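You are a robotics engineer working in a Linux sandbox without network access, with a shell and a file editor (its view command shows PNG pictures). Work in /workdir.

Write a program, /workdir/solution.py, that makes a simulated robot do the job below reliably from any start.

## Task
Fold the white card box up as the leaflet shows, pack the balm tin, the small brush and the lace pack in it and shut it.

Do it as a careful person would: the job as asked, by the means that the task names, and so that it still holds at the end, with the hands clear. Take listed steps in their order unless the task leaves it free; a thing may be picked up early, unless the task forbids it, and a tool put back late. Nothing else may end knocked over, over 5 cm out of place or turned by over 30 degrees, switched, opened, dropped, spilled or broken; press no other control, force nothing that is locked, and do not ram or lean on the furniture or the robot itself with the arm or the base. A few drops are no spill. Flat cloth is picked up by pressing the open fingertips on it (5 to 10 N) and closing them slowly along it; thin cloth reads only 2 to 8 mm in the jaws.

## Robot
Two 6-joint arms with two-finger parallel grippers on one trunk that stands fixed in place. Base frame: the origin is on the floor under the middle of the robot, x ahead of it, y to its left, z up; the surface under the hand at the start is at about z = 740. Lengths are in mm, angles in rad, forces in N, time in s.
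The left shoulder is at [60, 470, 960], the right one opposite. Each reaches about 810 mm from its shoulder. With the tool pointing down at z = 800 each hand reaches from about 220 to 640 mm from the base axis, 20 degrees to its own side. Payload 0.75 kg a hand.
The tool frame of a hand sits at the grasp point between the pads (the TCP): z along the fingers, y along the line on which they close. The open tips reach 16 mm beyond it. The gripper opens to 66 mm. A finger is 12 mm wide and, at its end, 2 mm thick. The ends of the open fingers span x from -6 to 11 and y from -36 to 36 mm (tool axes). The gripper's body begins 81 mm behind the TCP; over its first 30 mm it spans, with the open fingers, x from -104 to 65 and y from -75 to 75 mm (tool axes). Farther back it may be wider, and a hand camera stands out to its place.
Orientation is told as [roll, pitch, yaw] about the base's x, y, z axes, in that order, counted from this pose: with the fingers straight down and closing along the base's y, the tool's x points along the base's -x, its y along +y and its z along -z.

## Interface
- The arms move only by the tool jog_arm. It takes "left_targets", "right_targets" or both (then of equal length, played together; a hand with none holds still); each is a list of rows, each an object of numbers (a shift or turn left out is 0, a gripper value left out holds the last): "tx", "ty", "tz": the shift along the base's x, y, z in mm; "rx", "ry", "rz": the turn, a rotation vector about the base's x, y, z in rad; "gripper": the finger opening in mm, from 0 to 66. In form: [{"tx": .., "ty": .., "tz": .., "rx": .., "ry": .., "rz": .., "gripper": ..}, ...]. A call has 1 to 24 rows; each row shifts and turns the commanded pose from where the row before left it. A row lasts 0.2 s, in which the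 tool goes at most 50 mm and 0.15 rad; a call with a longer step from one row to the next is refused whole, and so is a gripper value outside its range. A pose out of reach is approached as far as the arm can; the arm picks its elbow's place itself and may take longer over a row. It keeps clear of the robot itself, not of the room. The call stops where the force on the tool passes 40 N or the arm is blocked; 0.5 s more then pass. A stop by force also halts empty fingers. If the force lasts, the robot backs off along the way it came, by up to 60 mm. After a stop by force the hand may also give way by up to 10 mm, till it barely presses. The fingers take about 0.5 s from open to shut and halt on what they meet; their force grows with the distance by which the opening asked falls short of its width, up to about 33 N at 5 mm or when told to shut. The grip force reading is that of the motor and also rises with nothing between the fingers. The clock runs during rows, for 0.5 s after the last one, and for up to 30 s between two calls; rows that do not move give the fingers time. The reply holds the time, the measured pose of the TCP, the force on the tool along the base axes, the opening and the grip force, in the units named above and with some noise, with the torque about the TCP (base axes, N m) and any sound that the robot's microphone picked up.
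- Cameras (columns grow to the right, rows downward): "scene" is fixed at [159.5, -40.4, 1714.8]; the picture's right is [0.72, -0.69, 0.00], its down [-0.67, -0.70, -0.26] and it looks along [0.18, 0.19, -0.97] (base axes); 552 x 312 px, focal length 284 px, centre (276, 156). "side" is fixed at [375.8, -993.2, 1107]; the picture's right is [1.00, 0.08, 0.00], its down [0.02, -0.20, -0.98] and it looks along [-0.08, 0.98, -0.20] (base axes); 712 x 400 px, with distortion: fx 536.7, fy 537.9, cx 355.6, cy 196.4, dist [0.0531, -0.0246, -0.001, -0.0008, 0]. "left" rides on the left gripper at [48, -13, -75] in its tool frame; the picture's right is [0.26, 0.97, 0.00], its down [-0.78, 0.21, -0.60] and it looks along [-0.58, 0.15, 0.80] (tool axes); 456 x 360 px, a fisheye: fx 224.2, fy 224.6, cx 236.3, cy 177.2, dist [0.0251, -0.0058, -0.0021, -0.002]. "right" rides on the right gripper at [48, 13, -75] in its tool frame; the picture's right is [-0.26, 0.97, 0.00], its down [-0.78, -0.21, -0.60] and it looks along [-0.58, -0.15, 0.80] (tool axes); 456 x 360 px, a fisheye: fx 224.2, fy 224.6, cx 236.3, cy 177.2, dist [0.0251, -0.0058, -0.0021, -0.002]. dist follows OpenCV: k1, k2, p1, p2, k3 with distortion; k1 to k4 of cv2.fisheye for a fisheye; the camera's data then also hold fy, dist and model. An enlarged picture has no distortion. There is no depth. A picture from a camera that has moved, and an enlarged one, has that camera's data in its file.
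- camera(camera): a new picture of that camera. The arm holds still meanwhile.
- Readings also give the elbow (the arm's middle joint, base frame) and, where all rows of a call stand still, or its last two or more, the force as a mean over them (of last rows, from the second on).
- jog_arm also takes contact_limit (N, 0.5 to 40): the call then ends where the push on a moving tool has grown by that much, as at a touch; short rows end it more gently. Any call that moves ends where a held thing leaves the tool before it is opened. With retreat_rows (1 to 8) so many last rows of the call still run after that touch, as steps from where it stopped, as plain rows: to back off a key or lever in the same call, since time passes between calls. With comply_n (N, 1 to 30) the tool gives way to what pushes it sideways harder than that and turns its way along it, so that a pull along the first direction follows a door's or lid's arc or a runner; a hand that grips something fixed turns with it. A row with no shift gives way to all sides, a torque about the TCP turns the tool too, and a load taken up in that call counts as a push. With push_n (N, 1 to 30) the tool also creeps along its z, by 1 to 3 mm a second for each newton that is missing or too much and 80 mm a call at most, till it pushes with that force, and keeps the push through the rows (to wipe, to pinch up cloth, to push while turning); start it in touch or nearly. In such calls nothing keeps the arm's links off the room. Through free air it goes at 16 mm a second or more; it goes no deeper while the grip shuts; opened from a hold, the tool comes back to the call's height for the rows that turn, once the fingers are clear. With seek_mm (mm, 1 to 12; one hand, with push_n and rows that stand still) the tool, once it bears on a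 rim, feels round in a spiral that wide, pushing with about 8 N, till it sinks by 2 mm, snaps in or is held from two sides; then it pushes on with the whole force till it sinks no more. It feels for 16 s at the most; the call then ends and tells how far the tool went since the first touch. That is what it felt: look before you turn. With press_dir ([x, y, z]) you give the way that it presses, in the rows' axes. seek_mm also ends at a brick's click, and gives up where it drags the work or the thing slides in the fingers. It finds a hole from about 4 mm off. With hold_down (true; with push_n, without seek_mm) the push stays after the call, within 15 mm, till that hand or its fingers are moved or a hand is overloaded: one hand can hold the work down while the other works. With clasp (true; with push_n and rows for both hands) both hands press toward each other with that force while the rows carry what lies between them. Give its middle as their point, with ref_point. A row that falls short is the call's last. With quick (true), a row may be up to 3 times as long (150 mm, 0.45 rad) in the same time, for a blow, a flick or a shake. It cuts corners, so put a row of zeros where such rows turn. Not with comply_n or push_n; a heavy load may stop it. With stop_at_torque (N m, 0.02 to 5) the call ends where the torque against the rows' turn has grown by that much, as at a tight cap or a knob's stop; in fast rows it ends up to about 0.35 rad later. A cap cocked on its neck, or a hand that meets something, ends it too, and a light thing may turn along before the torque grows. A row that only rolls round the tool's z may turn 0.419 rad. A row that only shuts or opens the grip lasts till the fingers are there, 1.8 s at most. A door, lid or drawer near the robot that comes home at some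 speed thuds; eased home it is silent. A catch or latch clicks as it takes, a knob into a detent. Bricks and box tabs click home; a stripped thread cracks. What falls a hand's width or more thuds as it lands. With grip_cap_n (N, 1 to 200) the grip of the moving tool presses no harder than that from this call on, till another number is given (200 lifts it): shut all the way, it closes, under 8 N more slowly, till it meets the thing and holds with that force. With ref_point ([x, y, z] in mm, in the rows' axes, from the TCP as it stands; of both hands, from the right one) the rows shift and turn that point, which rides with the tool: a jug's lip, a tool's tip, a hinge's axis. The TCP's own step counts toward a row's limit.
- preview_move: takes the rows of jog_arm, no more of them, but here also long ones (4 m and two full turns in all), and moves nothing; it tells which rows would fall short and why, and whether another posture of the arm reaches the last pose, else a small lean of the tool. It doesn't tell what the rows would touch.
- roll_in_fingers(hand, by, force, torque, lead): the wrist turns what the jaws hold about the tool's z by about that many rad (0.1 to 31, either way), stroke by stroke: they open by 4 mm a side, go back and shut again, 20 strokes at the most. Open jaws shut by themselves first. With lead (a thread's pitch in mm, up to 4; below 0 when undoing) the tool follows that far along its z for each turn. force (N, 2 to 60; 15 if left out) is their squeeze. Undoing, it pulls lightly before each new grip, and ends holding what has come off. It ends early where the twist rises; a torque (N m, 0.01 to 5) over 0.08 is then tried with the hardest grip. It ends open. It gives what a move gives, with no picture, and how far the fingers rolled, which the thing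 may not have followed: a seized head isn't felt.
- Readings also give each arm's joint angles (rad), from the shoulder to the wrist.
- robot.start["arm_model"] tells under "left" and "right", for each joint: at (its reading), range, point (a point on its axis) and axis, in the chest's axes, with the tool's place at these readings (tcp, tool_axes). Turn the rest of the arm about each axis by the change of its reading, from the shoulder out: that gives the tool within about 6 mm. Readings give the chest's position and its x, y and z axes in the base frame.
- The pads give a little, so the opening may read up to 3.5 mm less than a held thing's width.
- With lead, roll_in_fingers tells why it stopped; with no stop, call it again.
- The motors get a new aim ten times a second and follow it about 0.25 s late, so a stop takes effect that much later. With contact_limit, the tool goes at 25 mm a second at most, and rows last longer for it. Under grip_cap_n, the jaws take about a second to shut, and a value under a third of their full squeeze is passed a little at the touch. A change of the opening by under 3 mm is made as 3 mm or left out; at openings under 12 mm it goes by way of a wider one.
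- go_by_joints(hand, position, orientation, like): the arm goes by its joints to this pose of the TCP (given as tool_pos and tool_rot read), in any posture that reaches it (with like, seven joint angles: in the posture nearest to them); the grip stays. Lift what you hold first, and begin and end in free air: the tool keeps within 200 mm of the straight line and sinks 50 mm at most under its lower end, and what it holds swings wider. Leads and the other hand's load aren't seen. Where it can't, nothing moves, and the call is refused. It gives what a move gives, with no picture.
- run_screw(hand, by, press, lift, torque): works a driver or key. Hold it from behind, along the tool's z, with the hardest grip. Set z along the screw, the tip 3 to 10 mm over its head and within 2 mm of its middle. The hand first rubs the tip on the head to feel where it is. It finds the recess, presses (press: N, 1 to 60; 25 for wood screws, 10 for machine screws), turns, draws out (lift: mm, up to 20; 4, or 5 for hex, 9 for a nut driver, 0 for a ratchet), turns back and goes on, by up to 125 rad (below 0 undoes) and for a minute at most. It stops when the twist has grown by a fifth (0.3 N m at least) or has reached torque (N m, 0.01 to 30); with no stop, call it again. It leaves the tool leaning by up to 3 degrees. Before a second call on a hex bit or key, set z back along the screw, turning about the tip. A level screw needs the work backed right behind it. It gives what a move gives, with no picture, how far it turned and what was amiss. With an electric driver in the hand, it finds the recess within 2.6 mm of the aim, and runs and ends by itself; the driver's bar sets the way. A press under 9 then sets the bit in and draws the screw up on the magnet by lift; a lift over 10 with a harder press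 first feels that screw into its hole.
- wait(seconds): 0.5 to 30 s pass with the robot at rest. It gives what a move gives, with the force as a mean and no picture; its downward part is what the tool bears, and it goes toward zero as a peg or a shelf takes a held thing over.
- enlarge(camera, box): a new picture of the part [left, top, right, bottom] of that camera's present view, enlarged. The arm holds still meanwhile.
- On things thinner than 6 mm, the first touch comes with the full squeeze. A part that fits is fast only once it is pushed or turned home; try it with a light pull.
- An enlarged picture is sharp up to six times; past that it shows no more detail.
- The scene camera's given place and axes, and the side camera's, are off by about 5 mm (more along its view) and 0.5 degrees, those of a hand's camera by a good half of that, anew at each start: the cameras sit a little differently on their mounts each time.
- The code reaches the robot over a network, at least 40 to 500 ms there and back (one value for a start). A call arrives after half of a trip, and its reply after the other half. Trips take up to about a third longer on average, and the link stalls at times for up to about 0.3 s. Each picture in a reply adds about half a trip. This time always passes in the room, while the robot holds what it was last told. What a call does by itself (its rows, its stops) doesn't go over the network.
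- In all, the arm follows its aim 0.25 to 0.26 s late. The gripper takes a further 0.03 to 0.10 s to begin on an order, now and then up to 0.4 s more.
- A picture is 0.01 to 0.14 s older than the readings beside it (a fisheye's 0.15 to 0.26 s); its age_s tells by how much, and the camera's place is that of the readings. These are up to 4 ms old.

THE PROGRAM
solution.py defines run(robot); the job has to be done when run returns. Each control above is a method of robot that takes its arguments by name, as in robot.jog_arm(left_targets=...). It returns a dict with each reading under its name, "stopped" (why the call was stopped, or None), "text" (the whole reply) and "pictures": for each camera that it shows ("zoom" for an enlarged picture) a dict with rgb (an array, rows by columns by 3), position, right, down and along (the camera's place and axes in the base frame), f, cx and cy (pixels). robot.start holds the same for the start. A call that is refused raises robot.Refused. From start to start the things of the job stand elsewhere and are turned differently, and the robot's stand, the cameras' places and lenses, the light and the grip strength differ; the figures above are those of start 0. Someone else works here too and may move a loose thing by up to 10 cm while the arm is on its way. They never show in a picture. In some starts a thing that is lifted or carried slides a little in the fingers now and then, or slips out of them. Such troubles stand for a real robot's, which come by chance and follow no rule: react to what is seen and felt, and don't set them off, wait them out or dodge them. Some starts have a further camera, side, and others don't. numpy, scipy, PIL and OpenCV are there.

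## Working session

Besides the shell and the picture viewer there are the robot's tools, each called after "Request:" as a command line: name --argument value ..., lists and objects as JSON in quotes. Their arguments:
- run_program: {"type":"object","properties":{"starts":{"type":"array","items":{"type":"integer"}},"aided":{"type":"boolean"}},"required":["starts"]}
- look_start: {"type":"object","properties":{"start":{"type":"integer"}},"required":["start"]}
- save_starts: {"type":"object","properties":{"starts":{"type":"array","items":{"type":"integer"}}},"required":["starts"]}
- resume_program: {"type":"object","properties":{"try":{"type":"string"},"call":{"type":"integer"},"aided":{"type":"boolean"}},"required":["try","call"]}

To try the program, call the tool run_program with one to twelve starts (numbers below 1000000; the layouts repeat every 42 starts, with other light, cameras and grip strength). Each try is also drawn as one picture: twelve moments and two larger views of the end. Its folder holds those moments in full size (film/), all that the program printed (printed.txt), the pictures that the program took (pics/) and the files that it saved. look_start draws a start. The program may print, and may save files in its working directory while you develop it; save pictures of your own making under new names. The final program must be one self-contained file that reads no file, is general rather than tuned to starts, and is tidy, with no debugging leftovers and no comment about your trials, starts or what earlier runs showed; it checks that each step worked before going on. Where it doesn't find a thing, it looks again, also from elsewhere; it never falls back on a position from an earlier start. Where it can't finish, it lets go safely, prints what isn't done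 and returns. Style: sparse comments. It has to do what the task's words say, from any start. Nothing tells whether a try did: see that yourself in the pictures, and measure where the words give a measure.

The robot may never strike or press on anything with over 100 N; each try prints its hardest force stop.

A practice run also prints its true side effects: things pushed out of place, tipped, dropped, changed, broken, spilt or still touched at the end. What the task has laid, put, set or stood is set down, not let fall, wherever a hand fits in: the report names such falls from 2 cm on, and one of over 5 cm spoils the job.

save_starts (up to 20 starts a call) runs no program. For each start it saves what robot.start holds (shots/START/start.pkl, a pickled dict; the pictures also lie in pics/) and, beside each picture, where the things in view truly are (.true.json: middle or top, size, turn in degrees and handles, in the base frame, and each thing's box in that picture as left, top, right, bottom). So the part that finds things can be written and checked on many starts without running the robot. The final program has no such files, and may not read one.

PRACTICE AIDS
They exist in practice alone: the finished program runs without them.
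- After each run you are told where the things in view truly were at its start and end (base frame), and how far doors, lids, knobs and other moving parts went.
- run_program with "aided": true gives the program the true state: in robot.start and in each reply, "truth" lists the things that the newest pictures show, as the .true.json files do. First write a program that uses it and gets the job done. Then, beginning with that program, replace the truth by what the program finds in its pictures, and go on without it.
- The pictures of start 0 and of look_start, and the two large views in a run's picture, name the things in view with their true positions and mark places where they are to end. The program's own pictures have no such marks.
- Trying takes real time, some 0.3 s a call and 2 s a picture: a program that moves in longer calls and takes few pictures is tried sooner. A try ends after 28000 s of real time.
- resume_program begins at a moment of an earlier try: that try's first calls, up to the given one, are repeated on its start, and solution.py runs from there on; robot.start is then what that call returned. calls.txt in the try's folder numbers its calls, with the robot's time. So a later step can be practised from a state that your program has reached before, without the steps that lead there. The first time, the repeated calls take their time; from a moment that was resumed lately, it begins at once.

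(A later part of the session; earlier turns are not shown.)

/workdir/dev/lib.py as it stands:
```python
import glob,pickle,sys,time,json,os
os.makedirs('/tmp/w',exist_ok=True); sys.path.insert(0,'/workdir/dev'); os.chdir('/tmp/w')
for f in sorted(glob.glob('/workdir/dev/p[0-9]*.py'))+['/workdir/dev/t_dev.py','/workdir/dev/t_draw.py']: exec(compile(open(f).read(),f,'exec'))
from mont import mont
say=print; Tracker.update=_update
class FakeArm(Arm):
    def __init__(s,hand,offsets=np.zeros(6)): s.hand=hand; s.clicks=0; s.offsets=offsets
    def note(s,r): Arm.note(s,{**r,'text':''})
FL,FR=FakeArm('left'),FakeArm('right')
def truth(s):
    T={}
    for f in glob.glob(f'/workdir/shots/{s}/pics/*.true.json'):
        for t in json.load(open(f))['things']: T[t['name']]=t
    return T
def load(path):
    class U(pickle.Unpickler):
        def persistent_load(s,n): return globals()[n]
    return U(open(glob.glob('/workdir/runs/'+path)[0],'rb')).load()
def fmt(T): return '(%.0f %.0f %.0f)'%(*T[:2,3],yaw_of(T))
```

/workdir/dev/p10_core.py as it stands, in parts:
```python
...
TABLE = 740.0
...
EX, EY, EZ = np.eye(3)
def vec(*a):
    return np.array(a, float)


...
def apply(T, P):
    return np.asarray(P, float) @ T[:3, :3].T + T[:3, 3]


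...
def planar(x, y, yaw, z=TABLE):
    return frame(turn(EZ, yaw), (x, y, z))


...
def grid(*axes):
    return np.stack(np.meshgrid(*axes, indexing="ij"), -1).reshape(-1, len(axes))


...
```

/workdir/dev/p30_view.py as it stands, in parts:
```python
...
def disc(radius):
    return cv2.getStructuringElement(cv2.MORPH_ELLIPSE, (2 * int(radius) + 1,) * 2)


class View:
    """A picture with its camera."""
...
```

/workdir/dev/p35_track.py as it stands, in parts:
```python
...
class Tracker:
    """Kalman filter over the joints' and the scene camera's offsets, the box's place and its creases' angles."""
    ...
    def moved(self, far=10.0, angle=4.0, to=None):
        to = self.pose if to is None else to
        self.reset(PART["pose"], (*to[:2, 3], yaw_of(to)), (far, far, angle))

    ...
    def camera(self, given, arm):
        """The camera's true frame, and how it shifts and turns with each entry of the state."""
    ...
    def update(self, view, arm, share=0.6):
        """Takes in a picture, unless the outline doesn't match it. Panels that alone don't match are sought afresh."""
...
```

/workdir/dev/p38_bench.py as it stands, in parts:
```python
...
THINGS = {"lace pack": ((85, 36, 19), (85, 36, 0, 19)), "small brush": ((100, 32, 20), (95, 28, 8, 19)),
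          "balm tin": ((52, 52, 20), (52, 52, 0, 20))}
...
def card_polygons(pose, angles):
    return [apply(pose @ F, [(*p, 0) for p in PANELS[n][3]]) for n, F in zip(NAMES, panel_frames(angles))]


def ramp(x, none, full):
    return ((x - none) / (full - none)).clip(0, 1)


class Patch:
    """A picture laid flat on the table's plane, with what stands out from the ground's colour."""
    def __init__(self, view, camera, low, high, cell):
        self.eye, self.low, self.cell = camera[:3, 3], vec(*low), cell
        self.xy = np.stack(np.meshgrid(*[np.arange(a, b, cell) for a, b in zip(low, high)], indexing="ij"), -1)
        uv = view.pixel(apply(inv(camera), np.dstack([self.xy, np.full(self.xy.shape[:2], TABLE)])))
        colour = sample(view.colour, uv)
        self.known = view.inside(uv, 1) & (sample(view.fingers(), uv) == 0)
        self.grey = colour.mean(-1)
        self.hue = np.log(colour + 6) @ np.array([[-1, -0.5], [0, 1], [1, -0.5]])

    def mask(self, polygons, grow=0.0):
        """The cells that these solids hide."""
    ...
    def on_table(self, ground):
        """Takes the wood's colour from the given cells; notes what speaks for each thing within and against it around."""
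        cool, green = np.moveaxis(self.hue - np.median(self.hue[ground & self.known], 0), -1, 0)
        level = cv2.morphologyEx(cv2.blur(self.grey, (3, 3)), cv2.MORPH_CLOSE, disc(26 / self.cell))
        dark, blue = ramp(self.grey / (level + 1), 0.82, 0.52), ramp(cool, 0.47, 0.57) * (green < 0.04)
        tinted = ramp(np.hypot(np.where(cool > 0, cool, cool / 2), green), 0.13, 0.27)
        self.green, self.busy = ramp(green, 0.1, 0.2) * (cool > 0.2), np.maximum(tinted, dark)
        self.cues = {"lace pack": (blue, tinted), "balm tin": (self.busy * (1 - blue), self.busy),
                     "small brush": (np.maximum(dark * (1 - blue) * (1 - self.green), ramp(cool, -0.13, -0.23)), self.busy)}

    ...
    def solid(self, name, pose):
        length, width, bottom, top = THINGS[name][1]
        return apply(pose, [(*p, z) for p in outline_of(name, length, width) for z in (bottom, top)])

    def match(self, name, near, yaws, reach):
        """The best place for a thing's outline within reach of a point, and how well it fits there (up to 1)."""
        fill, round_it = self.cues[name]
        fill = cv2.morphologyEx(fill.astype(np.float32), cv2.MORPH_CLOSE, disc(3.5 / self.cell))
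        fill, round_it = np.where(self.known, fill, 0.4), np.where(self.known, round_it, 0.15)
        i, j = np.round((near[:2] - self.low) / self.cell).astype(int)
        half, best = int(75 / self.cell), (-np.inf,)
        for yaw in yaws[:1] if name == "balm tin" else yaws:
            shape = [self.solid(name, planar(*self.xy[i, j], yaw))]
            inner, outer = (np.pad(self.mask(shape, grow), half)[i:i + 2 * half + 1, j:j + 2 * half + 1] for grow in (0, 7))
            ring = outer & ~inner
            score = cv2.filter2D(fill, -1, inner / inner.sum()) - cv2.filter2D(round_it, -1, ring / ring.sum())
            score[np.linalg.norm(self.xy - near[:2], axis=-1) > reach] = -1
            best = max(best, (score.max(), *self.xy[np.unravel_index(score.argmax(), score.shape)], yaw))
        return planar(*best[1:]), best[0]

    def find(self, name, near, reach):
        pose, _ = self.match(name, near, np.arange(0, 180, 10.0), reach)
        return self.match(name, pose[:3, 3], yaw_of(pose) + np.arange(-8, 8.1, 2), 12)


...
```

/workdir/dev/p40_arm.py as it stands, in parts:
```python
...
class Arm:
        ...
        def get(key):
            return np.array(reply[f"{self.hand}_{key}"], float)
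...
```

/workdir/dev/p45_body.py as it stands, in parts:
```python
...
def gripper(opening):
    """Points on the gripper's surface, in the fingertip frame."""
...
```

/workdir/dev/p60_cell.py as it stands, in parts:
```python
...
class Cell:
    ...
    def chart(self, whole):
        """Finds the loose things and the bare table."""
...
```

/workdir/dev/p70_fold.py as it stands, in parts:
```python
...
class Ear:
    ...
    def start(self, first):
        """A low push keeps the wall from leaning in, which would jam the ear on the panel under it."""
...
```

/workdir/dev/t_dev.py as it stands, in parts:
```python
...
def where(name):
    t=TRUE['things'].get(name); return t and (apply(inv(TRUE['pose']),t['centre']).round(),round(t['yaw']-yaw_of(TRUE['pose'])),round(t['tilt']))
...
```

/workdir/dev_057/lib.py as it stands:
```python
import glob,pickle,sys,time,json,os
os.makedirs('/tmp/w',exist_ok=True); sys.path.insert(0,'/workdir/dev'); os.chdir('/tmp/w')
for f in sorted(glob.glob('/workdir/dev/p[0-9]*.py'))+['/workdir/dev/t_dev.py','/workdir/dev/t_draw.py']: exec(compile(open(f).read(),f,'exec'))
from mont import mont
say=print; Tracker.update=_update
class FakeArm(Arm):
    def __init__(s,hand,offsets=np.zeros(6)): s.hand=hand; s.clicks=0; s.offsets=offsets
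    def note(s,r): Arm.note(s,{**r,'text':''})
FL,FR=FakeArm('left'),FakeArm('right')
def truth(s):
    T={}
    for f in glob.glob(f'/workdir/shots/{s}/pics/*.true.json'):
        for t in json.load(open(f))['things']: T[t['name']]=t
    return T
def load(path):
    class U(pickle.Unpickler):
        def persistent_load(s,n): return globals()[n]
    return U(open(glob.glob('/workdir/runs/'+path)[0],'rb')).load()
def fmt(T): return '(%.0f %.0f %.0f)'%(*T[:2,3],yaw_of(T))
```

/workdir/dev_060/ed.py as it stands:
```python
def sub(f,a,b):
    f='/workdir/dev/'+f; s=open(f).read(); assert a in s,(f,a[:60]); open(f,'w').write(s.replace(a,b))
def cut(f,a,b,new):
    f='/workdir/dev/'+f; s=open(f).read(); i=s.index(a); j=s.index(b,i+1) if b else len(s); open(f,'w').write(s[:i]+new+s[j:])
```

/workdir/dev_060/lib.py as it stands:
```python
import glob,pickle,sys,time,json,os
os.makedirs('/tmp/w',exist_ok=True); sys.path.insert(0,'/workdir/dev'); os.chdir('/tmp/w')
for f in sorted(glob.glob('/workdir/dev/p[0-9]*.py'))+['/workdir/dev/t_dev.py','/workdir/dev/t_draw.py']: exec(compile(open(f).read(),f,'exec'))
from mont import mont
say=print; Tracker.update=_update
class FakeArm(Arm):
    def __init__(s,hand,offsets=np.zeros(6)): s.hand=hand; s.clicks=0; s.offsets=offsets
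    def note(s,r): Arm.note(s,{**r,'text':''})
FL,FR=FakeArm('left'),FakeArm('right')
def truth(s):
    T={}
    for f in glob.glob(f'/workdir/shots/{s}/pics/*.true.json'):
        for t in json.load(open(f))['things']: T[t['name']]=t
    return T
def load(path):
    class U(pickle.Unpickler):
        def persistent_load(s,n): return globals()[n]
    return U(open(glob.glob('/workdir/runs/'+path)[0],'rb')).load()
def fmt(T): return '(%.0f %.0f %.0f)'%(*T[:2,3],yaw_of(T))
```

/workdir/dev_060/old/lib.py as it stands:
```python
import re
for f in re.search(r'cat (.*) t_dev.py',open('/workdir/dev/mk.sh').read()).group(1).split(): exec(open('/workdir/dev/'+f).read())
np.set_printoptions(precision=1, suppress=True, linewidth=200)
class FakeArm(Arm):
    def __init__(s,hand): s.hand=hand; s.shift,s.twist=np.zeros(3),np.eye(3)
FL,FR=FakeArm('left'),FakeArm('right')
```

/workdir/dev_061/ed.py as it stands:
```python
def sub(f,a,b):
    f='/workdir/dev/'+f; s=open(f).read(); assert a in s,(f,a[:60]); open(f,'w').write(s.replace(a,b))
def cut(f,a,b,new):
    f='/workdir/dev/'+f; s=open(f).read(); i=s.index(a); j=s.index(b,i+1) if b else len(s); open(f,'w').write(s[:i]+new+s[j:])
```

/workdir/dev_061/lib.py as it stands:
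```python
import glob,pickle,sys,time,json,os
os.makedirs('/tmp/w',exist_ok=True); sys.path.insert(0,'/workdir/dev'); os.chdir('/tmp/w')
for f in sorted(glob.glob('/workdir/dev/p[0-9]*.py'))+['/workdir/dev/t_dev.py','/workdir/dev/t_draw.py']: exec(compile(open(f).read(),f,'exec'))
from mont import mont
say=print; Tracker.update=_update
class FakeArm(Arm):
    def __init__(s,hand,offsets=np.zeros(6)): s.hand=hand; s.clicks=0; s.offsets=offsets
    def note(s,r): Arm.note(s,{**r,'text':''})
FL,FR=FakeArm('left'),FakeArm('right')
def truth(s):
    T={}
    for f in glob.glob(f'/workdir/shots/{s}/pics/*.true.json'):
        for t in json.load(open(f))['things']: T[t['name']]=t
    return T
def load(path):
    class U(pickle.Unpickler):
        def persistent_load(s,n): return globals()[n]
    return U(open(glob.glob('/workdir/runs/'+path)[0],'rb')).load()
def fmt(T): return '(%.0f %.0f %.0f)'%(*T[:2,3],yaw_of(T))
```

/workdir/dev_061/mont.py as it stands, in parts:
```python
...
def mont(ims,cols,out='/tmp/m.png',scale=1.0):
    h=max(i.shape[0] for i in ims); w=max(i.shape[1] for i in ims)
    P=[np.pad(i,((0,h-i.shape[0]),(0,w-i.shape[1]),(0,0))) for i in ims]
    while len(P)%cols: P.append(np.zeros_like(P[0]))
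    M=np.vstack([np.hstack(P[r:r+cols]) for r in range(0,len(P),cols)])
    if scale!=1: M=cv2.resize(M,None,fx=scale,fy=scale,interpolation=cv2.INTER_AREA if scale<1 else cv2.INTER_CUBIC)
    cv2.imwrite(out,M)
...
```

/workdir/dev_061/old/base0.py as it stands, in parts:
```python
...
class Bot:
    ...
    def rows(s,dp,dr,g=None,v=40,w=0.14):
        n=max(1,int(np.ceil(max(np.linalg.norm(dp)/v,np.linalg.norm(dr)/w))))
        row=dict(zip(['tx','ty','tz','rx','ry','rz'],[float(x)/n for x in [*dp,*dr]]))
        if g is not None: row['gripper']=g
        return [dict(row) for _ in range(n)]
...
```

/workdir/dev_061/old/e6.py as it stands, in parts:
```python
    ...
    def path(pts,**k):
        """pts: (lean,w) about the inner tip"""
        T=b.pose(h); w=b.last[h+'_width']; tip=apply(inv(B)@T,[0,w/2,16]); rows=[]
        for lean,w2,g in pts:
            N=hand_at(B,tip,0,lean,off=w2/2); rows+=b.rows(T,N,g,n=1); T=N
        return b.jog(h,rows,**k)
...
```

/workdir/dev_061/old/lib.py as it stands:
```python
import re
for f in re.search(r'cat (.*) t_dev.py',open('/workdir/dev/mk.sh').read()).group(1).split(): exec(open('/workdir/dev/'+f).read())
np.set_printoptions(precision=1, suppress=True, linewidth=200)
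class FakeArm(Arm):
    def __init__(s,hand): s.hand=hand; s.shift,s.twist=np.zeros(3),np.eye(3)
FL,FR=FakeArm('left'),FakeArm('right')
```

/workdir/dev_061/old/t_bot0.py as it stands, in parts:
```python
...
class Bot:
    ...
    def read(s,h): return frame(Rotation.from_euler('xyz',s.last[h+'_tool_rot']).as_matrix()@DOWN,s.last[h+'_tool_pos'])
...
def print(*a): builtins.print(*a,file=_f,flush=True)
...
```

View /tmp/m1.png

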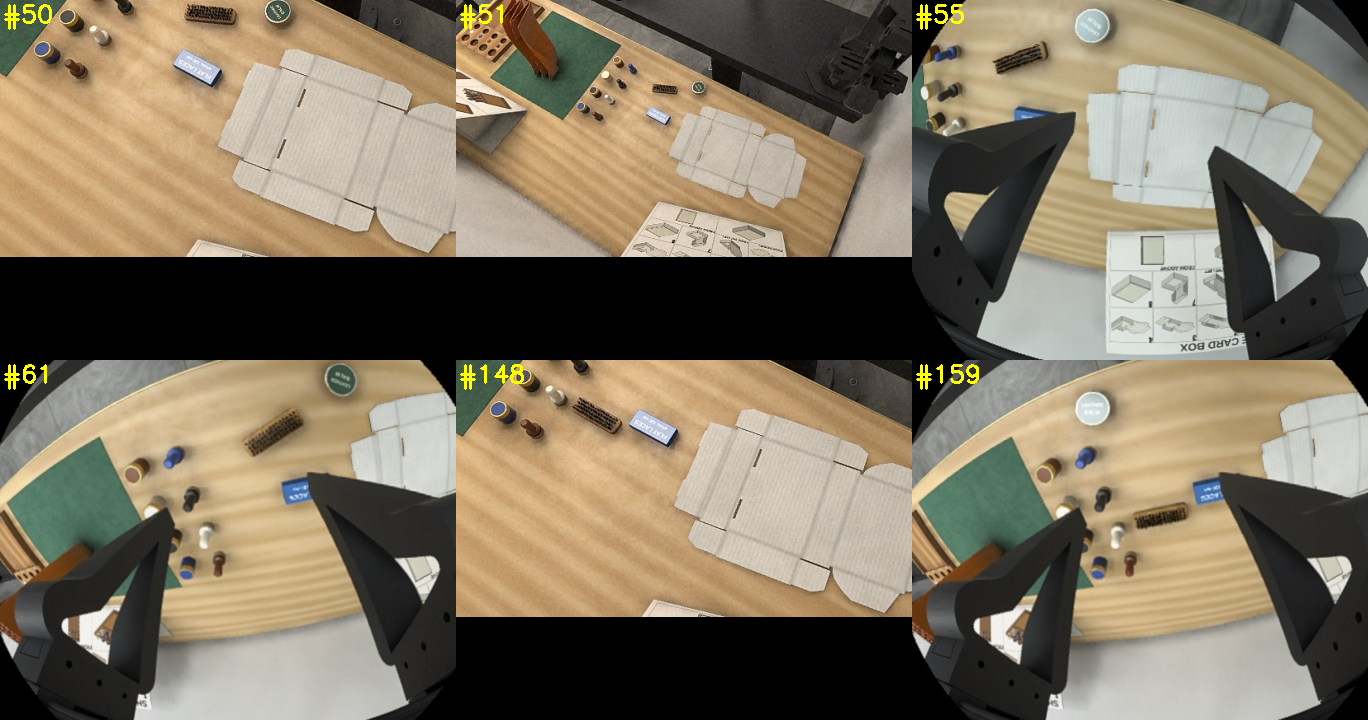

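```bash
cd /workdir/dev; cat > d51.py <<'E'
exec(open('/workdir/dev/lib.py').read())
D=[]; seen=set()
for d in sorted(glob.glob('/workdir/runs/0[3-6]*_*'))[::-1]:
    s=d.split('start')[-1]
    if s in seen or not os.path.exists(d+'/mark_cal.pkl'): continue
    L=pickle.load(open(d+'/log.pkl','rb'))
    try: m=load(d.split('/')[-1]+'/mark_cal.pkl')
    except Exception as e: continue
    T={}; pic=None
    for i,(n,r) in enumerate(L[:m['call']]):
        for t in r.get('truth') or []: T[t['name']]=t
        if n=='camera' and r['kw']['camera']=='scene': pic=r['pictures']['scene']
    if pic is None or not all(n in T for n in THINGS): continue
    seen.add(s); D.append((s,pic,m['job'].box.x.copy(),{k:(T[k]['centre'],T[k]['yaw']) for k in THINGS}))
pickle.dump(D,open('/tmp/chart.pkl','wb')); print(len(D),sorted(map(int,seen)))
E
python3 d51.py; cat > d52.py <<'E'
exec(open('/workdir/dev/lib.py').read())
D=pickle.load(open('/tmp/chart.pkl','rb')); np.set_printoptions(precision=2,suppress=True); rows=[]
for s,pic,x,T in D:
    tr=Tracker(); tr.x[:]=x; v=View(pic)
    patch=Patch(v,tr.camera(v.pose,None)[0],(100,-560),(900,840),3.0); card=card_polygons(tr.pose,tr.angles)
    mv=patch.mask(card,7); g=patch.mask(card,40)&~mv; H=patch.hue-np.median(patch.hue[g],0)
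    er=lambda m: cv2.erode(m.astype(np.uint8),disc(2))>0
    M={n:er(patch.mask([patch.solid(n,planar(*c[:2],y))])) for n,(c,y) in T.items()}
    c=np.median(H[er(patch.mask(card))],0); l=np.median(H[M['lace pack']],0); t=np.median(H[M['balm tin']],0)
    rows.append((l[0],s,'card',c,'lace',l,'tin',t,'brush',np.median(H[M['small brush']],0)))
rows.sort(key=lambda r:r[0])
for r in rows[:10]: print(*r[1:])
for k in (3,5,7,9): A=np.array([r[k] for r in rows]); print(rows[0][k-1],A.min(0),A.max(0))
print(np.array(sorted([r[7] for r in rows],key=lambda t:t[1])[:8]))
E
python3 d52.py
```

```text
47 [0, 1, 2, 3, 4, 5, 6, 7, 8, 9, 10, 11, 12, 13, 14, 15, 16, 17, 18, 19, 20, 21, 22, 23, 24, 25, 26, 27, 28, 29, 30, 31, 32, 35, 39, 42, 52, 54, 56, 59, 66, 68, 75, 76, 78, 79, 80]
31 card [ 0.4  -0.05] lace [ 0.64 -0.09] tin [ 0.46 -0.04] brush [ 0.06 -0.04]
78 card [ 0.41 -0.05] lace [ 0.64 -0.09] tin [0.42 0.05] brush [ 0.01 -0.03]
80 card [ 0.41 -0.05] lace [ 0.65 -0.09] tin [ 0.47 -0.03] brush [ 0.   -0.04]
21 card [ 0.42 -0.06] lace [ 0.67 -0.1 ] tin [0.43 0.04] brush [-0.03 -0.02]
7 card [ 0.41 -0.05] lace [ 0.68 -0.09] tin [ 0.47 -0.04] brush [ 0.06 -0.05]
12 card [ 0.43 -0.05] lace [ 0.69 -0.09] tin [ 0.46 -0.  ] brush [ 0.03 -0.02]
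23 card [ 0.43 -0.05] lace [ 0.73 -0.1 ] tin [ 0.49 -0.04] brush [ 0.01 -0.04]
68 card [ 0.39 -0.05] lace [ 0.77 -0.09] tin [ 0.44 -0.03] brush [-0.14 -0.01]
79 card [ 0.4  -0.05] lace [ 0.79 -0.09] tin [0.42 0.05] brush [-0.02 -0.04]
18 card [ 0.41 -0.06] lace [ 0.85 -0.09] tin [0.46 0.02] brush [-0.14 -0.01]
card [ 0.35 -0.06] [ 0.46 -0.03]
lace [ 0.64 -0.1 ] [ 1.17 -0.07]
tin [ 0.38 -0.04] [0.52 0.15]
brush [-0.3  -0.05] [0.06 0.03]
[[ 0.49 -0.04]
 [ 0.47 -0.04]
 [ 0.46 -0.04]
 [ 0.47 -0.04]
 [ 0.46 -0.04]
 [ 0.47 -0.04]
 [ 0.48 -0.04]
 [ 0.44 -0.04]]
```

```bash
cd /workdir/dev; cat > d53.py <<'E'
exec(open('/workdir/dev/lib.py').read())
D=pickle.load(open('/tmp/chart.pkl','rb')); np.set_printoptions(precision=2,suppress=True); rows=[]
s,pic,x,T=[d for d in D if d[0]=='78'][0]
tr=Tracker(); tr.x[:]=x; v=View(pic)
patch=Patch(v,tr.camera(v.pose,None)[0],(100,-560),(900,840),3.0); card=card_polygons(tr.pose,tr.angles)
mv=patch.mask(card,7); patch.on_table(patch.mask(card,40)&~mv); patch.known&=~mv
print(T['lace pack'],[ (fmt(f),q) for f,q in [patch.find('lace pack',vec(450,0),380),patch.find('lace pack',vec(483,-42),20)]])
i,j=((vec(483,-42)-patch.low)/3).astype(int); S=np.s_[i-50:i+50,j-50:j+50]
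ims=[cv2.resize(np.dstack([(a[S]*255).clip(0,255).astype(np.uint8)]*3),(300,300),interpolation=0) for a in (patch.grey/255,patch.known*1.0,*patch.cues['lace pack'])]
mont(ims,4,scale=1.0)
print(patch.hue[i-8:i+9:2,j-16:j+17:3,0]-np.median(patch.hue[patch.mask(card,40)&~mv],0)[0])
E
python3 d53.py
```

```text
([483.0, -42.0, 749.0], -90.0) [('(553 82 12)', np.float64(0.3089955628816806)), ('(481 -38 94)', np.float64(0.27900764754875845))]
[[0.13 0.18 0.19 0.2  0.2  0.24 0.21 0.19 0.2  0.19 0.19]
 [0.15 0.33 0.46 0.47 0.49 0.52 0.51 0.48 0.48 0.47 0.44]
 [0.15 0.44 0.65 0.64 0.64 0.64 0.64 0.63 0.64 0.64 0.63]
 [0.14 0.47 0.69 0.66 0.65 0.65 0.66 0.65 0.65 0.67 0.66]
 [0.1  0.45 0.66 0.65 0.65 0.64 0.66 0.66 0.64 0.65 0.66]
 [0.11 0.45 0.64 0.62 0.63 0.62 0.65 0.62 0.63 0.63 0.65]
 [0.12 0.43 0.64 0.65 0.63 0.63 0.65 0.61 0.65 0.65 0.64]
 [0.12 0.27 0.49 0.54 0.53 0.56 0.59 0.56 0.56 0.54 0.53]
 [0.12 0.11 0.18 0.23 0.23 0.24 0.27 0.29 0.27 0.27 0.28]]
```

```bash
cd /workdir/dev; cat > d54.py <<'E'
exec(open('/workdir/dev/lib.py').read())
D=pickle.load(open('/tmp/chart.pkl','rb')); np.set_printoptions(precision=2,suppress=True); ims=[]
for s,pic,x,T in [d for d in D if d[0] in sys.argv[1:]]:
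    tr=Tracker(); tr.x[:]=x; v=View(pic)
    patch=Patch(v,tr.camera(v.pose,None)[0],(100,-560),(900,840),3.0); card=card_polygons(tr.pose,tr.angles)
    mv=patch.mask(card,7); g=patch.mask(card,40)&~mv; patch.on_table(g)
    cool=patch.hue[...,0]-np.median(patch.hue[g],0)[0]
    op=cv2.morphologyEx(cv2.blur(cool,(3,3)),cv2.MORPH_OPEN,disc(10))
    col=lambda a: cv2.applyColorMap((a*255).clip(0,255).astype(np.uint8),cv2.COLORMAP_JET)
    ims+=[col((cool+0.1)/0.6),col((op+0.1)/0.6),np.dstack([(patch.busy*255).astype(np.uint8)]*3)]
mont(ims,3,scale=1.0)
E
python3 d54.py 78 31 80 21
```

```text
(no output)
```

View /tmp/m.png

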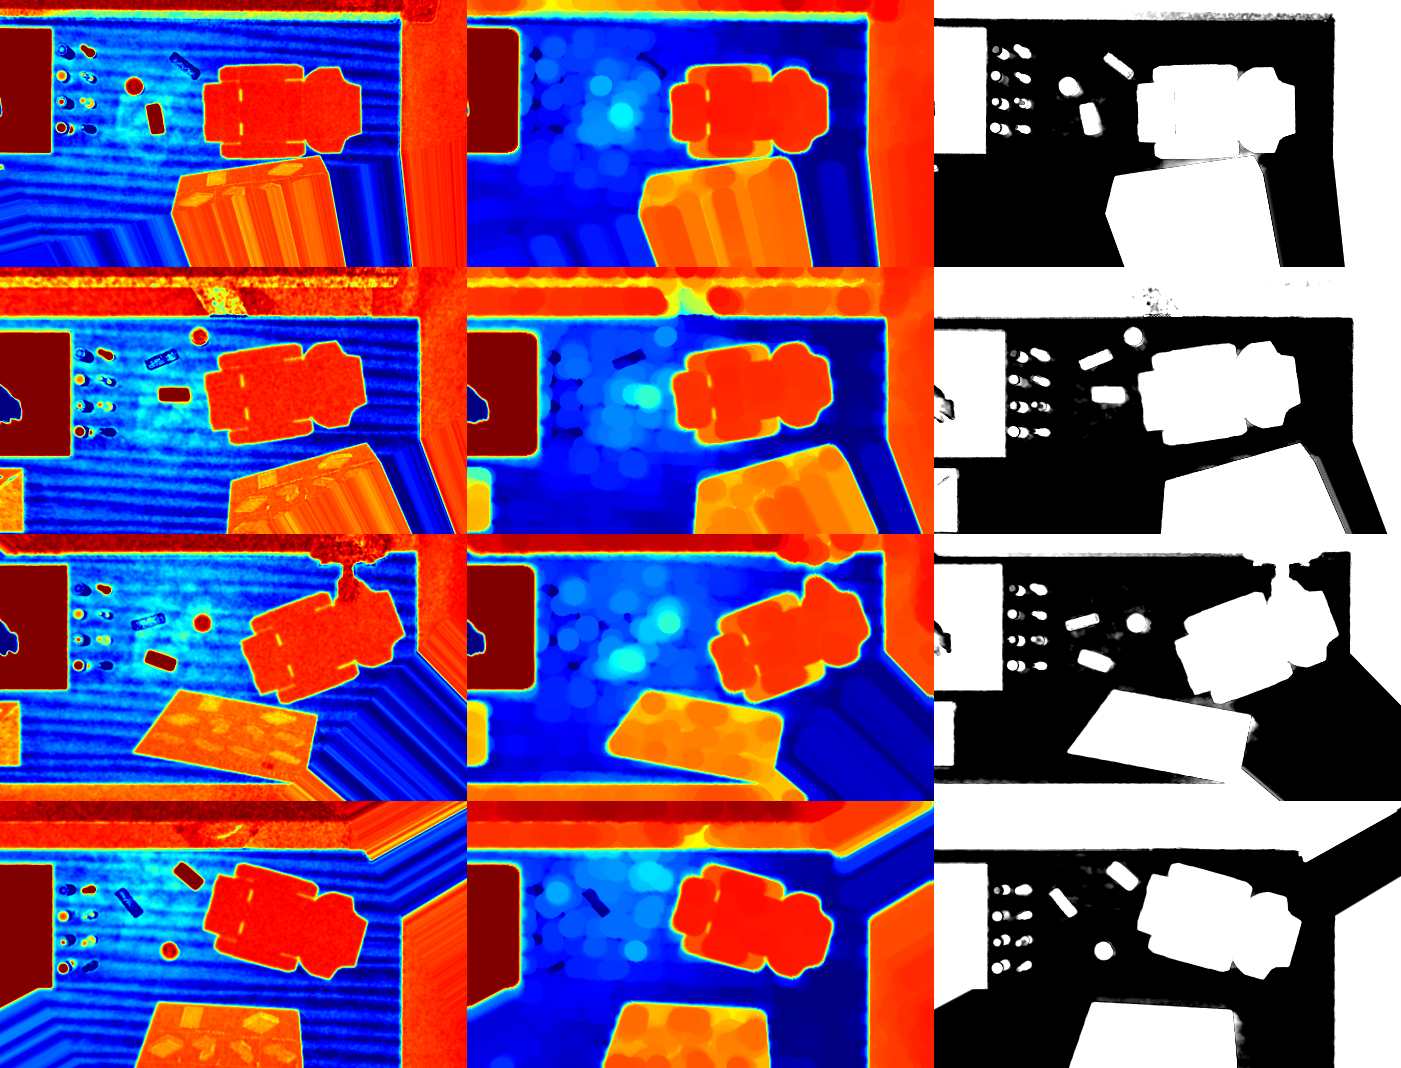

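Request:
save_starts --starts '[84,85,86,87,88,89,90,91,92,93,94,95,96,97,98,99,100,101,102,103]'

```text
shots/84: start.pkl, pics/000_scene.true.json, pics/000_right.true.json, pics/000_left.true.json, pics/000_side.true.json
shots/85: start.pkl, pics/000_scene.true.json, pics/000_right.true.json, pics/000_left.true.json, pics/000_side.true.json
shots/86: start.pkl, pics/000_scene.true.json, pics/000_right.true.json, pics/000_left.true.json, pics/000_side.true.json
shots/87: start.pkl, pics/000_scene.true.json, pics/000_right.true.json, pics/000_left.true.json, pics/000_side.true.json
shots/88: start.pkl, pics/000_scene.true.json, pics/000_right.true.json, pics/000_left.true.json, pics/000_side.true.json
shots/89: start.pkl, pics/000_scene.true.json, pics/000_right.true.json, pics/000_left.true.json, pics/000_side.true.json
shots/90: start.pkl, pics/000_scene.true.json, pics/000_right.true.json, pics/000_left.true.json, pics/000_side.true.json
shots/91: start.pkl, pics/000_scene.true.json, pics/000_right.true.json, pics/000_left.true.json, pics/000_side.true.json
shots/92: start.pkl, pics/000_scene.true.json, pics/000_right.true.json, pics/000_left.true.json, pics/000_side.true.json
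shots/93: start.pkl, pics/000_scene.true.json, pics/000_right.true.json, pics/000_left.true.json, pics/000_side.true.json
shots/94: start.pkl, pics/000_scene.true.json, pics/000_right.true.json, pics/000_left.true.json, pics/000_side.true.json
shots/95: start.pkl, pics/000_scene.true.json, pics/000_right.true.json, pics/000_left.true.json, pics/000_side.true.json
shots/96: start.pkl, pics/000_scene.true.json, pics/000_right.true.json, pics/000_left.true.json, pics/000_side.true.json
shots/97: start.pkl, pics/000_scene.true.json, pics/000_right.true.json, pics/000_left.true.json, pics/000_side.true.json
shots/98: start.pkl, pics/000_scene.true.json, pics/000_right.true.json, pics/000_left.true.json, pics/000_side.true.json
shots/99: start.pkl, pics/000_scene.true.json, pics/000_right.true.json, pics/000_left.true.json, pics/000_side.true.json
shots/100: start.pkl, pics/000_scene.true.json, pics/000_right.true.json, pics/000_left.true.json, pics/000_side.true.json
shots/101: start.pkl, pics/000_scene.true.json, pics/000_right.true.json, pics/000_left.true.json, pics/000_side.true.json
shots/102: start.pkl, pics/000_scene.true.json, pics/000_right.true.json, pics/000_left.true.json, pics/000_side.true.json
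shots/103: start.pkl, pics/000_scene.true.json, pics/000_right.true.json, pics/000_left.true.json, pics/000_side.true.json
```

Request:
save_starts --starts '[104,105,106,107,108,109,110,111,112,113,114,115,116,117,118,119,120,121,122,123]'

```text
shots/104: start.pkl, pics/000_scene.true.json, pics/000_right.true.json, pics/000_left.true.json, pics/000_side.true.json
shots/105: start.pkl, pics/000_scene.true.json, pics/000_right.true.json, pics/000_left.true.json, pics/000_side.true.json
shots/106: start.pkl, pics/000_scene.true.json, pics/000_right.true.json, pics/000_left.true.json, pics/000_side.true.json
shots/107: start.pkl, pics/000_scene.true.json, pics/000_right.true.json, pics/000_left.true.json, pics/000_side.true.json
shots/108: start.pkl, pics/000_scene.true.json, pics/000_right.true.json, pics/000_left.true.json, pics/000_side.true.json
shots/109: start.pkl, pics/000_scene.true.json, pics/000_right.true.json, pics/000_left.true.json, pics/000_side.true.json
shots/110: start.pkl, pics/000_scene.true.json, pics/000_right.true.json, pics/000_left.true.json, pics/000_side.true.json
shots/111: start.pkl, pics/000_scene.true.json, pics/000_right.true.json, pics/000_left.true.json, pics/000_side.true.json
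shots/112: start.pkl, pics/000_scene.true.json, pics/000_right.true.json, pics/000_left.true.json, pics/000_side.true.json
shots/113: start.pkl, pics/000_scene.true.json, pics/000_right.true.json, pics/000_left.true.json, pics/000_side.true.json
shots/114: start.pkl, pics/000_scene.true.json, pics/000_right.true.json, pics/000_left.true.json, pics/000_side.true.json
shots/115: start.pkl, pics/000_scene.true.json, pics/000_right.true.json, pics/000_left.true.json, pics/000_side.true.json
shots/116: start.pkl, pics/000_scene.true.json, pics/000_right.true.json, pics/000_left.true.json, pics/000_side.true.json
shots/117: start.pkl, pics/000_scene.true.json, pics/000_right.true.json, pics/000_left.true.json, pics/000_side.true.json
shots/118: start.pkl, pics/000_scene.true.json, pics/000_right.true.json, pics/000_left.true.json, pics/000_side.true.json
shots/119: start.pkl, pics/000_scene.true.json, pics/000_right.true.json, pics/000_left.true.json, pics/000_side.true.json
shots/120: start.pkl, pics/000_scene.true.json, pics/000_right.true.json, pics/000_left.true.json, pics/000_side.true.json
shots/121: start.pkl, pics/000_scene.true.json, pics/000_right.true.json, pics/000_left.true.json, pics/000_side.true.json
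shots/122: start.pkl, pics/000_scene.true.json, pics/000_right.true.json, pics/000_left.true.json, pics/000_side.true.json
shots/123: start.pkl, pics/000_scene.true.json, pics/000_right.true.json, pics/000_left.true.json, pics/000_side.true.json
```

```bash
cd /workdir/dev; cat > d55.py <<'E'
exec(open('/workdir/dev/lib.py').read())
D=pickle.load(open('/tmp/chart.pkl','rb')); R={n:[] for n in THINGS}
for s,pic,x,T in D:
    tr=Tracker(); tr.x[:]=x; v=View(pic)
    patch=Patch(v,tr.camera(v.pose,None)[0],(100,-560),(900,840),3.0); card=card_polygons(tr.pose,tr.angles)
    mv=patch.mask(card,7); patch.on_table(patch.mask(card,40)&~mv); known=patch.known
    for n in THINGS:
        P=planar(*T[n][0][:2],T[n][1]); patch.known=known&~mv
        f,q=patch.find(n,P[:3,3],15); mv=mv|patch.mask([patch.solid(n,f)],12); patch.known=known&~mv
        g,b=patch.match(n,vec(450,0),np.arange(0,180,15.0),380)
        R[n].append((round(q-b,2),round(q,2),round(b,2),s,fmt(g)))
for n in THINGS: print(n,'min q %.2f max false %.2f'%(min(r[1] for r in R[n]),max(r[2] for r in R[n])),[' '.join(map(str,r[1:])) for r in sorted(R[n])[:6]])
E
time python3 d55.py
```

```text
lace pack min q 0.28 max false 0.32 ['0.28 0.32 78 (472 -26 90)', '0.33 0.31 21 (448 67 165)', '0.34 0.3 31 (496 -68 75)', '0.38 0.31 12 (508 -17 30)', '0.41 0.32 15 (529 34 0)', '0.45 0.31 4 (571 58 105)']
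small brush min q 0.72 max false 0.46 ['0.73 0.41 15 (640 -305 90)', '0.74 0.37 13 (463 -341 135)', '0.78 0.38 23 (553 -302 90)', '0.72 0.31 1 (337 121 165)', '0.87 0.46 75 (496 -209 90)', '0.8 0.38 29 (445 -248 90)']
balm tin min q 0.56 max false 0.49 ['0.56 0.42 23 (397 -362 0)', '0.65 0.49 12 (397 -347 0)', '0.66 0.45 29 (448 -305 0)', '0.66 0.45 42 (472 -356 0)', '0.62 0.39 7 (544 -359 0)', '0.68 0.45 22 (517 -359 0)']
real	1m9.954s
user	1m9.646s
sys	0m0.332s
```

```bash
cd /workdir/dev; cat > d56.py <<'E'
exec(open('/workdir/dev/lib.py').read())
D=pickle.load(open('/tmp/chart.pkl','rb'))[:47]; n=0
for s in list(range(84,124))+[33,34,36,37,38]:
    st=pickle.load(open(f'/workdir/shots/{s}/start.pkl','rb')); T=truth(s)
    if not all(k in T for k in list(THINGS)+['white card box']): continue
    b=T['white card box']; tr=Tracker(); tr.moved(4,1,planar(*b['centre'][:2],b['yaw'])); v=View(st['pictures']['scene'])
    tr.moved(15,3); ok=tr.update(v,None,0.5)
    D.append((str(s),st['pictures']['scene'],tr.x.copy(),{k:(T[k]['centre'],T[k]['yaw']) for k in THINGS})); n+=ok
pickle.dump(D,open('/tmp/chart2.pkl','wb')); print(len(D),n)
E
python3 d56.py; cat > /tmp/e.py <<'E'
exec(open('/workdir/dev/ed.py').read())
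sub('p38_bench.py','''        self.eye, self.low, self.cell = camera[:3, 3], vec(*low), cell
''','''        self.eye, self.low, self.cell = camera[:3, 3], vec(*low), cell
        self.blur = (self.eye[2] - TABLE) / view.focal[0]
''')
sub('p38_bench.py','''            inner, outer = (np.pad(self.mask(shape, grow), half)[i:i + 2 * half + 1, j:j + 2 * half + 1] for grow in (0, 7))
            ring = outer & ~inner
''','''            inner, halo, outer = (np.pad(self.mask(shape, grow), half)[i:i + 2 * half + 1, j:j + 2 * half + 1]
                                  for grow in (0, self.blur, self.blur + 7))
            ring = outer & ~halo
''')
sub('p38_bench.py','''        dark, blue = ramp(self.grey / (level + 1), 0.82, 0.52), ramp(cool, 0.47, 0.57) * (green < 0.04)
        tinted = ramp(np.hypot(np.where(cool > 0, cool, cool / 2), green), 0.13, 0.27)
''','''        dark, blue = ramp(self.grey / (level + 1), 0.82, 0.52), ramp(cool - 2 * green, 0.61, 0.71) * (green < 0.04)
        tinted = ramp(np.hypot(np.where(cool > 0, cool, cool / 2), green), 0.13, 0.27)
''')
sub('p38_bench.py','''        self.cues = {"lace pack": (blue, tinted), "balm tin"''','''        self.cues = {"lace pack": (blue, ramp(cool, 0.2, 0.4)), "balm tin"''')
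E
python3 /tmp/e.py; sed -i 's#/tmp/chart.pkl#/tmp/chart2.pkl#; s/for s,pic,x,T in D:/for s,pic,x,T in D[int(sys.argv[1])::2]:/; s/P\[:3,3\],15)/P[:3,3],25)/' d55.py; (python3 d55.py 0 & python3 d55.py 1; wait)
```

```text
92 45
lace pack min q -0.36 max false 0.33 ['-0.36 0.32 111 (397 73 165)', '0.03 0.31 105 (316 -23 30)', '0.21 0.31 123 (385 127 120)', '0.26 0.33 89 (565 -35 0)', '0.46 0.31 109 (421 100 30)', '0.54 0.31 97 (430 67 15)']
small brush min q -0.04 max false 0.50 ['-0.04 0.33 113 (505 67 0)', '0.16 0.39 89 (394 -14 15)', '0.2 0.31 95 (598 -104 0)', '0.44 0.38 103 (379 -80 135)', '0.57 0.46 121 (427 -140 15)', '0.5 0.38 105 (349 -179 15)']
balm tin min q 0.20 max false 0.59 ['0.2 0.4 87 (286 -287 0)', '0.47 0.5 34 (481 -131 0)', '0.57 0.56 113 (508 -158 0)', '0.61 0.5 95 (367 -98 0)', '0.7 0.55 119 (601 19 0)', '0.77 0.58 97 (340 -182 0)']
lace pack min q -0.48 max false 0.33 ['-0.48 0.32 98 (457 187 90)', '0.2 0.32 122 (391 58 0)', '0.54 0.32 120 (607 148 90)', '0.54 0.32 104 (457 46 150)', '0.6 0.32 84 (520 16 120)', '0.6 0.32 108 (481 46 15)']
small brush min q -0.42 max false 0.58 ['-0.42 0.35 84 (376 7 60)', '0.04 0.32 120 (610 154 90)', '0.31 0.38 114 (478 -68 0)', '0.39 0.42 98 (406 -5 105)', '0.34 0.32 36 (622 -245 150)', '0.51 0.32 92 (445 49 15)']
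balm tin min q 0.16 max false 0.64 ['0.16 0.59 122 (511 -134 0)', '0.35 0.52 102 (532 301 0)', '0.49 0.51 86 (424 -365 0)', '0.64 0.64 98 (397 16 0)', '0.67 0.52 110 (451 -353 0)', '0.69 0.53 108 (535 -95 0)']
```

```bash
cd /workdir/dev; cat > d55.py <<'E'
exec(open('/workdir/dev/lib.py').read())
D=pickle.load(open('/tmp/chart2.pkl','rb')); R=[]
for k,(s,pic,x,T) in list(enumerate(D))[int(sys.argv[1])::2]:
    tr=Tracker(); tr.x[:]=x; v=View(pic)
    patch=Patch(v,tr.camera(v.pose,None)[0],(100,-560),(900,840),3.0); card=card_polygons(tr.pose,tr.angles)
    robot=np.zeros_like(patch.known)
    if k>=47:
        st=pickle.load(open(f'/workdir/shots/{s}/start.pkl','rb')); polys=[]
        for a in (FL,FR):
            a.note(st); e=vec(*st[a.hand+'_elbow']); w=apply(a.pose,-216*EZ); cube=grid(*[(-45,45)]*3)
            polys+=[apply(a.pose,gripper(66)),np.r_[e+cube,w+cube]]
        robot=patch.mask(polys,12)
    patch.known&=~robot; mv=patch.mask(card,7); patch.on_table(patch.mask(card,40)&~mv); known=patch.known
    for n in THINGS:
        P=planar(*T[n][0][:2],T[n][1]); patch.known=known&~mv; m=patch.mask([patch.solid(n,P)],12)
        f,q=patch.find(n,P[:3,3],25); mv=mv|m; patch.known=known&~mv
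        g,b=patch.match(n,vec(450,0),np.arange(0,180,15.0),380)
        if not (m&robot).any(): R.append((n,round(q-b,2),round(q,2),round(b,2),s,fmt(g)))
pickle.dump(R,open(f'/tmp/R{sys.argv[1]}.pkl','wb'))
E
cat > d57.sh <<'E'
(python3 d55.py 0 & python3 d55.py 1; wait); python3 - <<'F'
import pickle
R=pickle.load(open('/tmp/R0.pkl','rb'))+pickle.load(open('/tmp/R1.pkl','rb'))
for n in sorted({r[0] for r in R}):
    A=sorted(r for r in R if r[0]==n); print(n,len(A),'min q %.2f max false %.2f'%(min(r[2] for r in A),max(r[3] for r in A)),[' '.join(map(str,r[2:])) for r in A[:6]])
F
E
time sh d57.sh
```

```text
balm tin 70 min q 0.72 max false 0.54 ['0.76 0.52 97 (616 28 0)', '0.79 0.51 12 (397 -347 0)', '0.72 0.43 23 (394 -359 0)', '0.75 0.45 22 (517 -359 0)', '0.76 0.45 42 (472 -356 0)', '0.78 0.45 29 (448 -305 0)']
lace pack 65 min q 0.70 max false 0.36 ['0.7 0.31 115 (493 -68 75)', '0.81 0.36 91 (346 -275 45)', '0.79 0.32 78 (475 -32 90)', '0.8 0.32 19 (379 16 60)', '0.8 0.32 23 (484 10 165)', '0.8 0.32 80 (487 64 0)']
small brush 64 min q 0.73 max false 0.45 ['0.73 0.41 115 (505 -260 90)', '0.79 0.41 15 (640 -305 90)', '0.75 0.37 13 (463 -341 135)', '0.74 0.32 1 (418 103 165)', '0.87 0.43 22 (439 -305 90)', '0.82 0.37 29 (445 -248 90)']
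real	1m4.712s
user	2m4.125s
sys	0m0.512s
```

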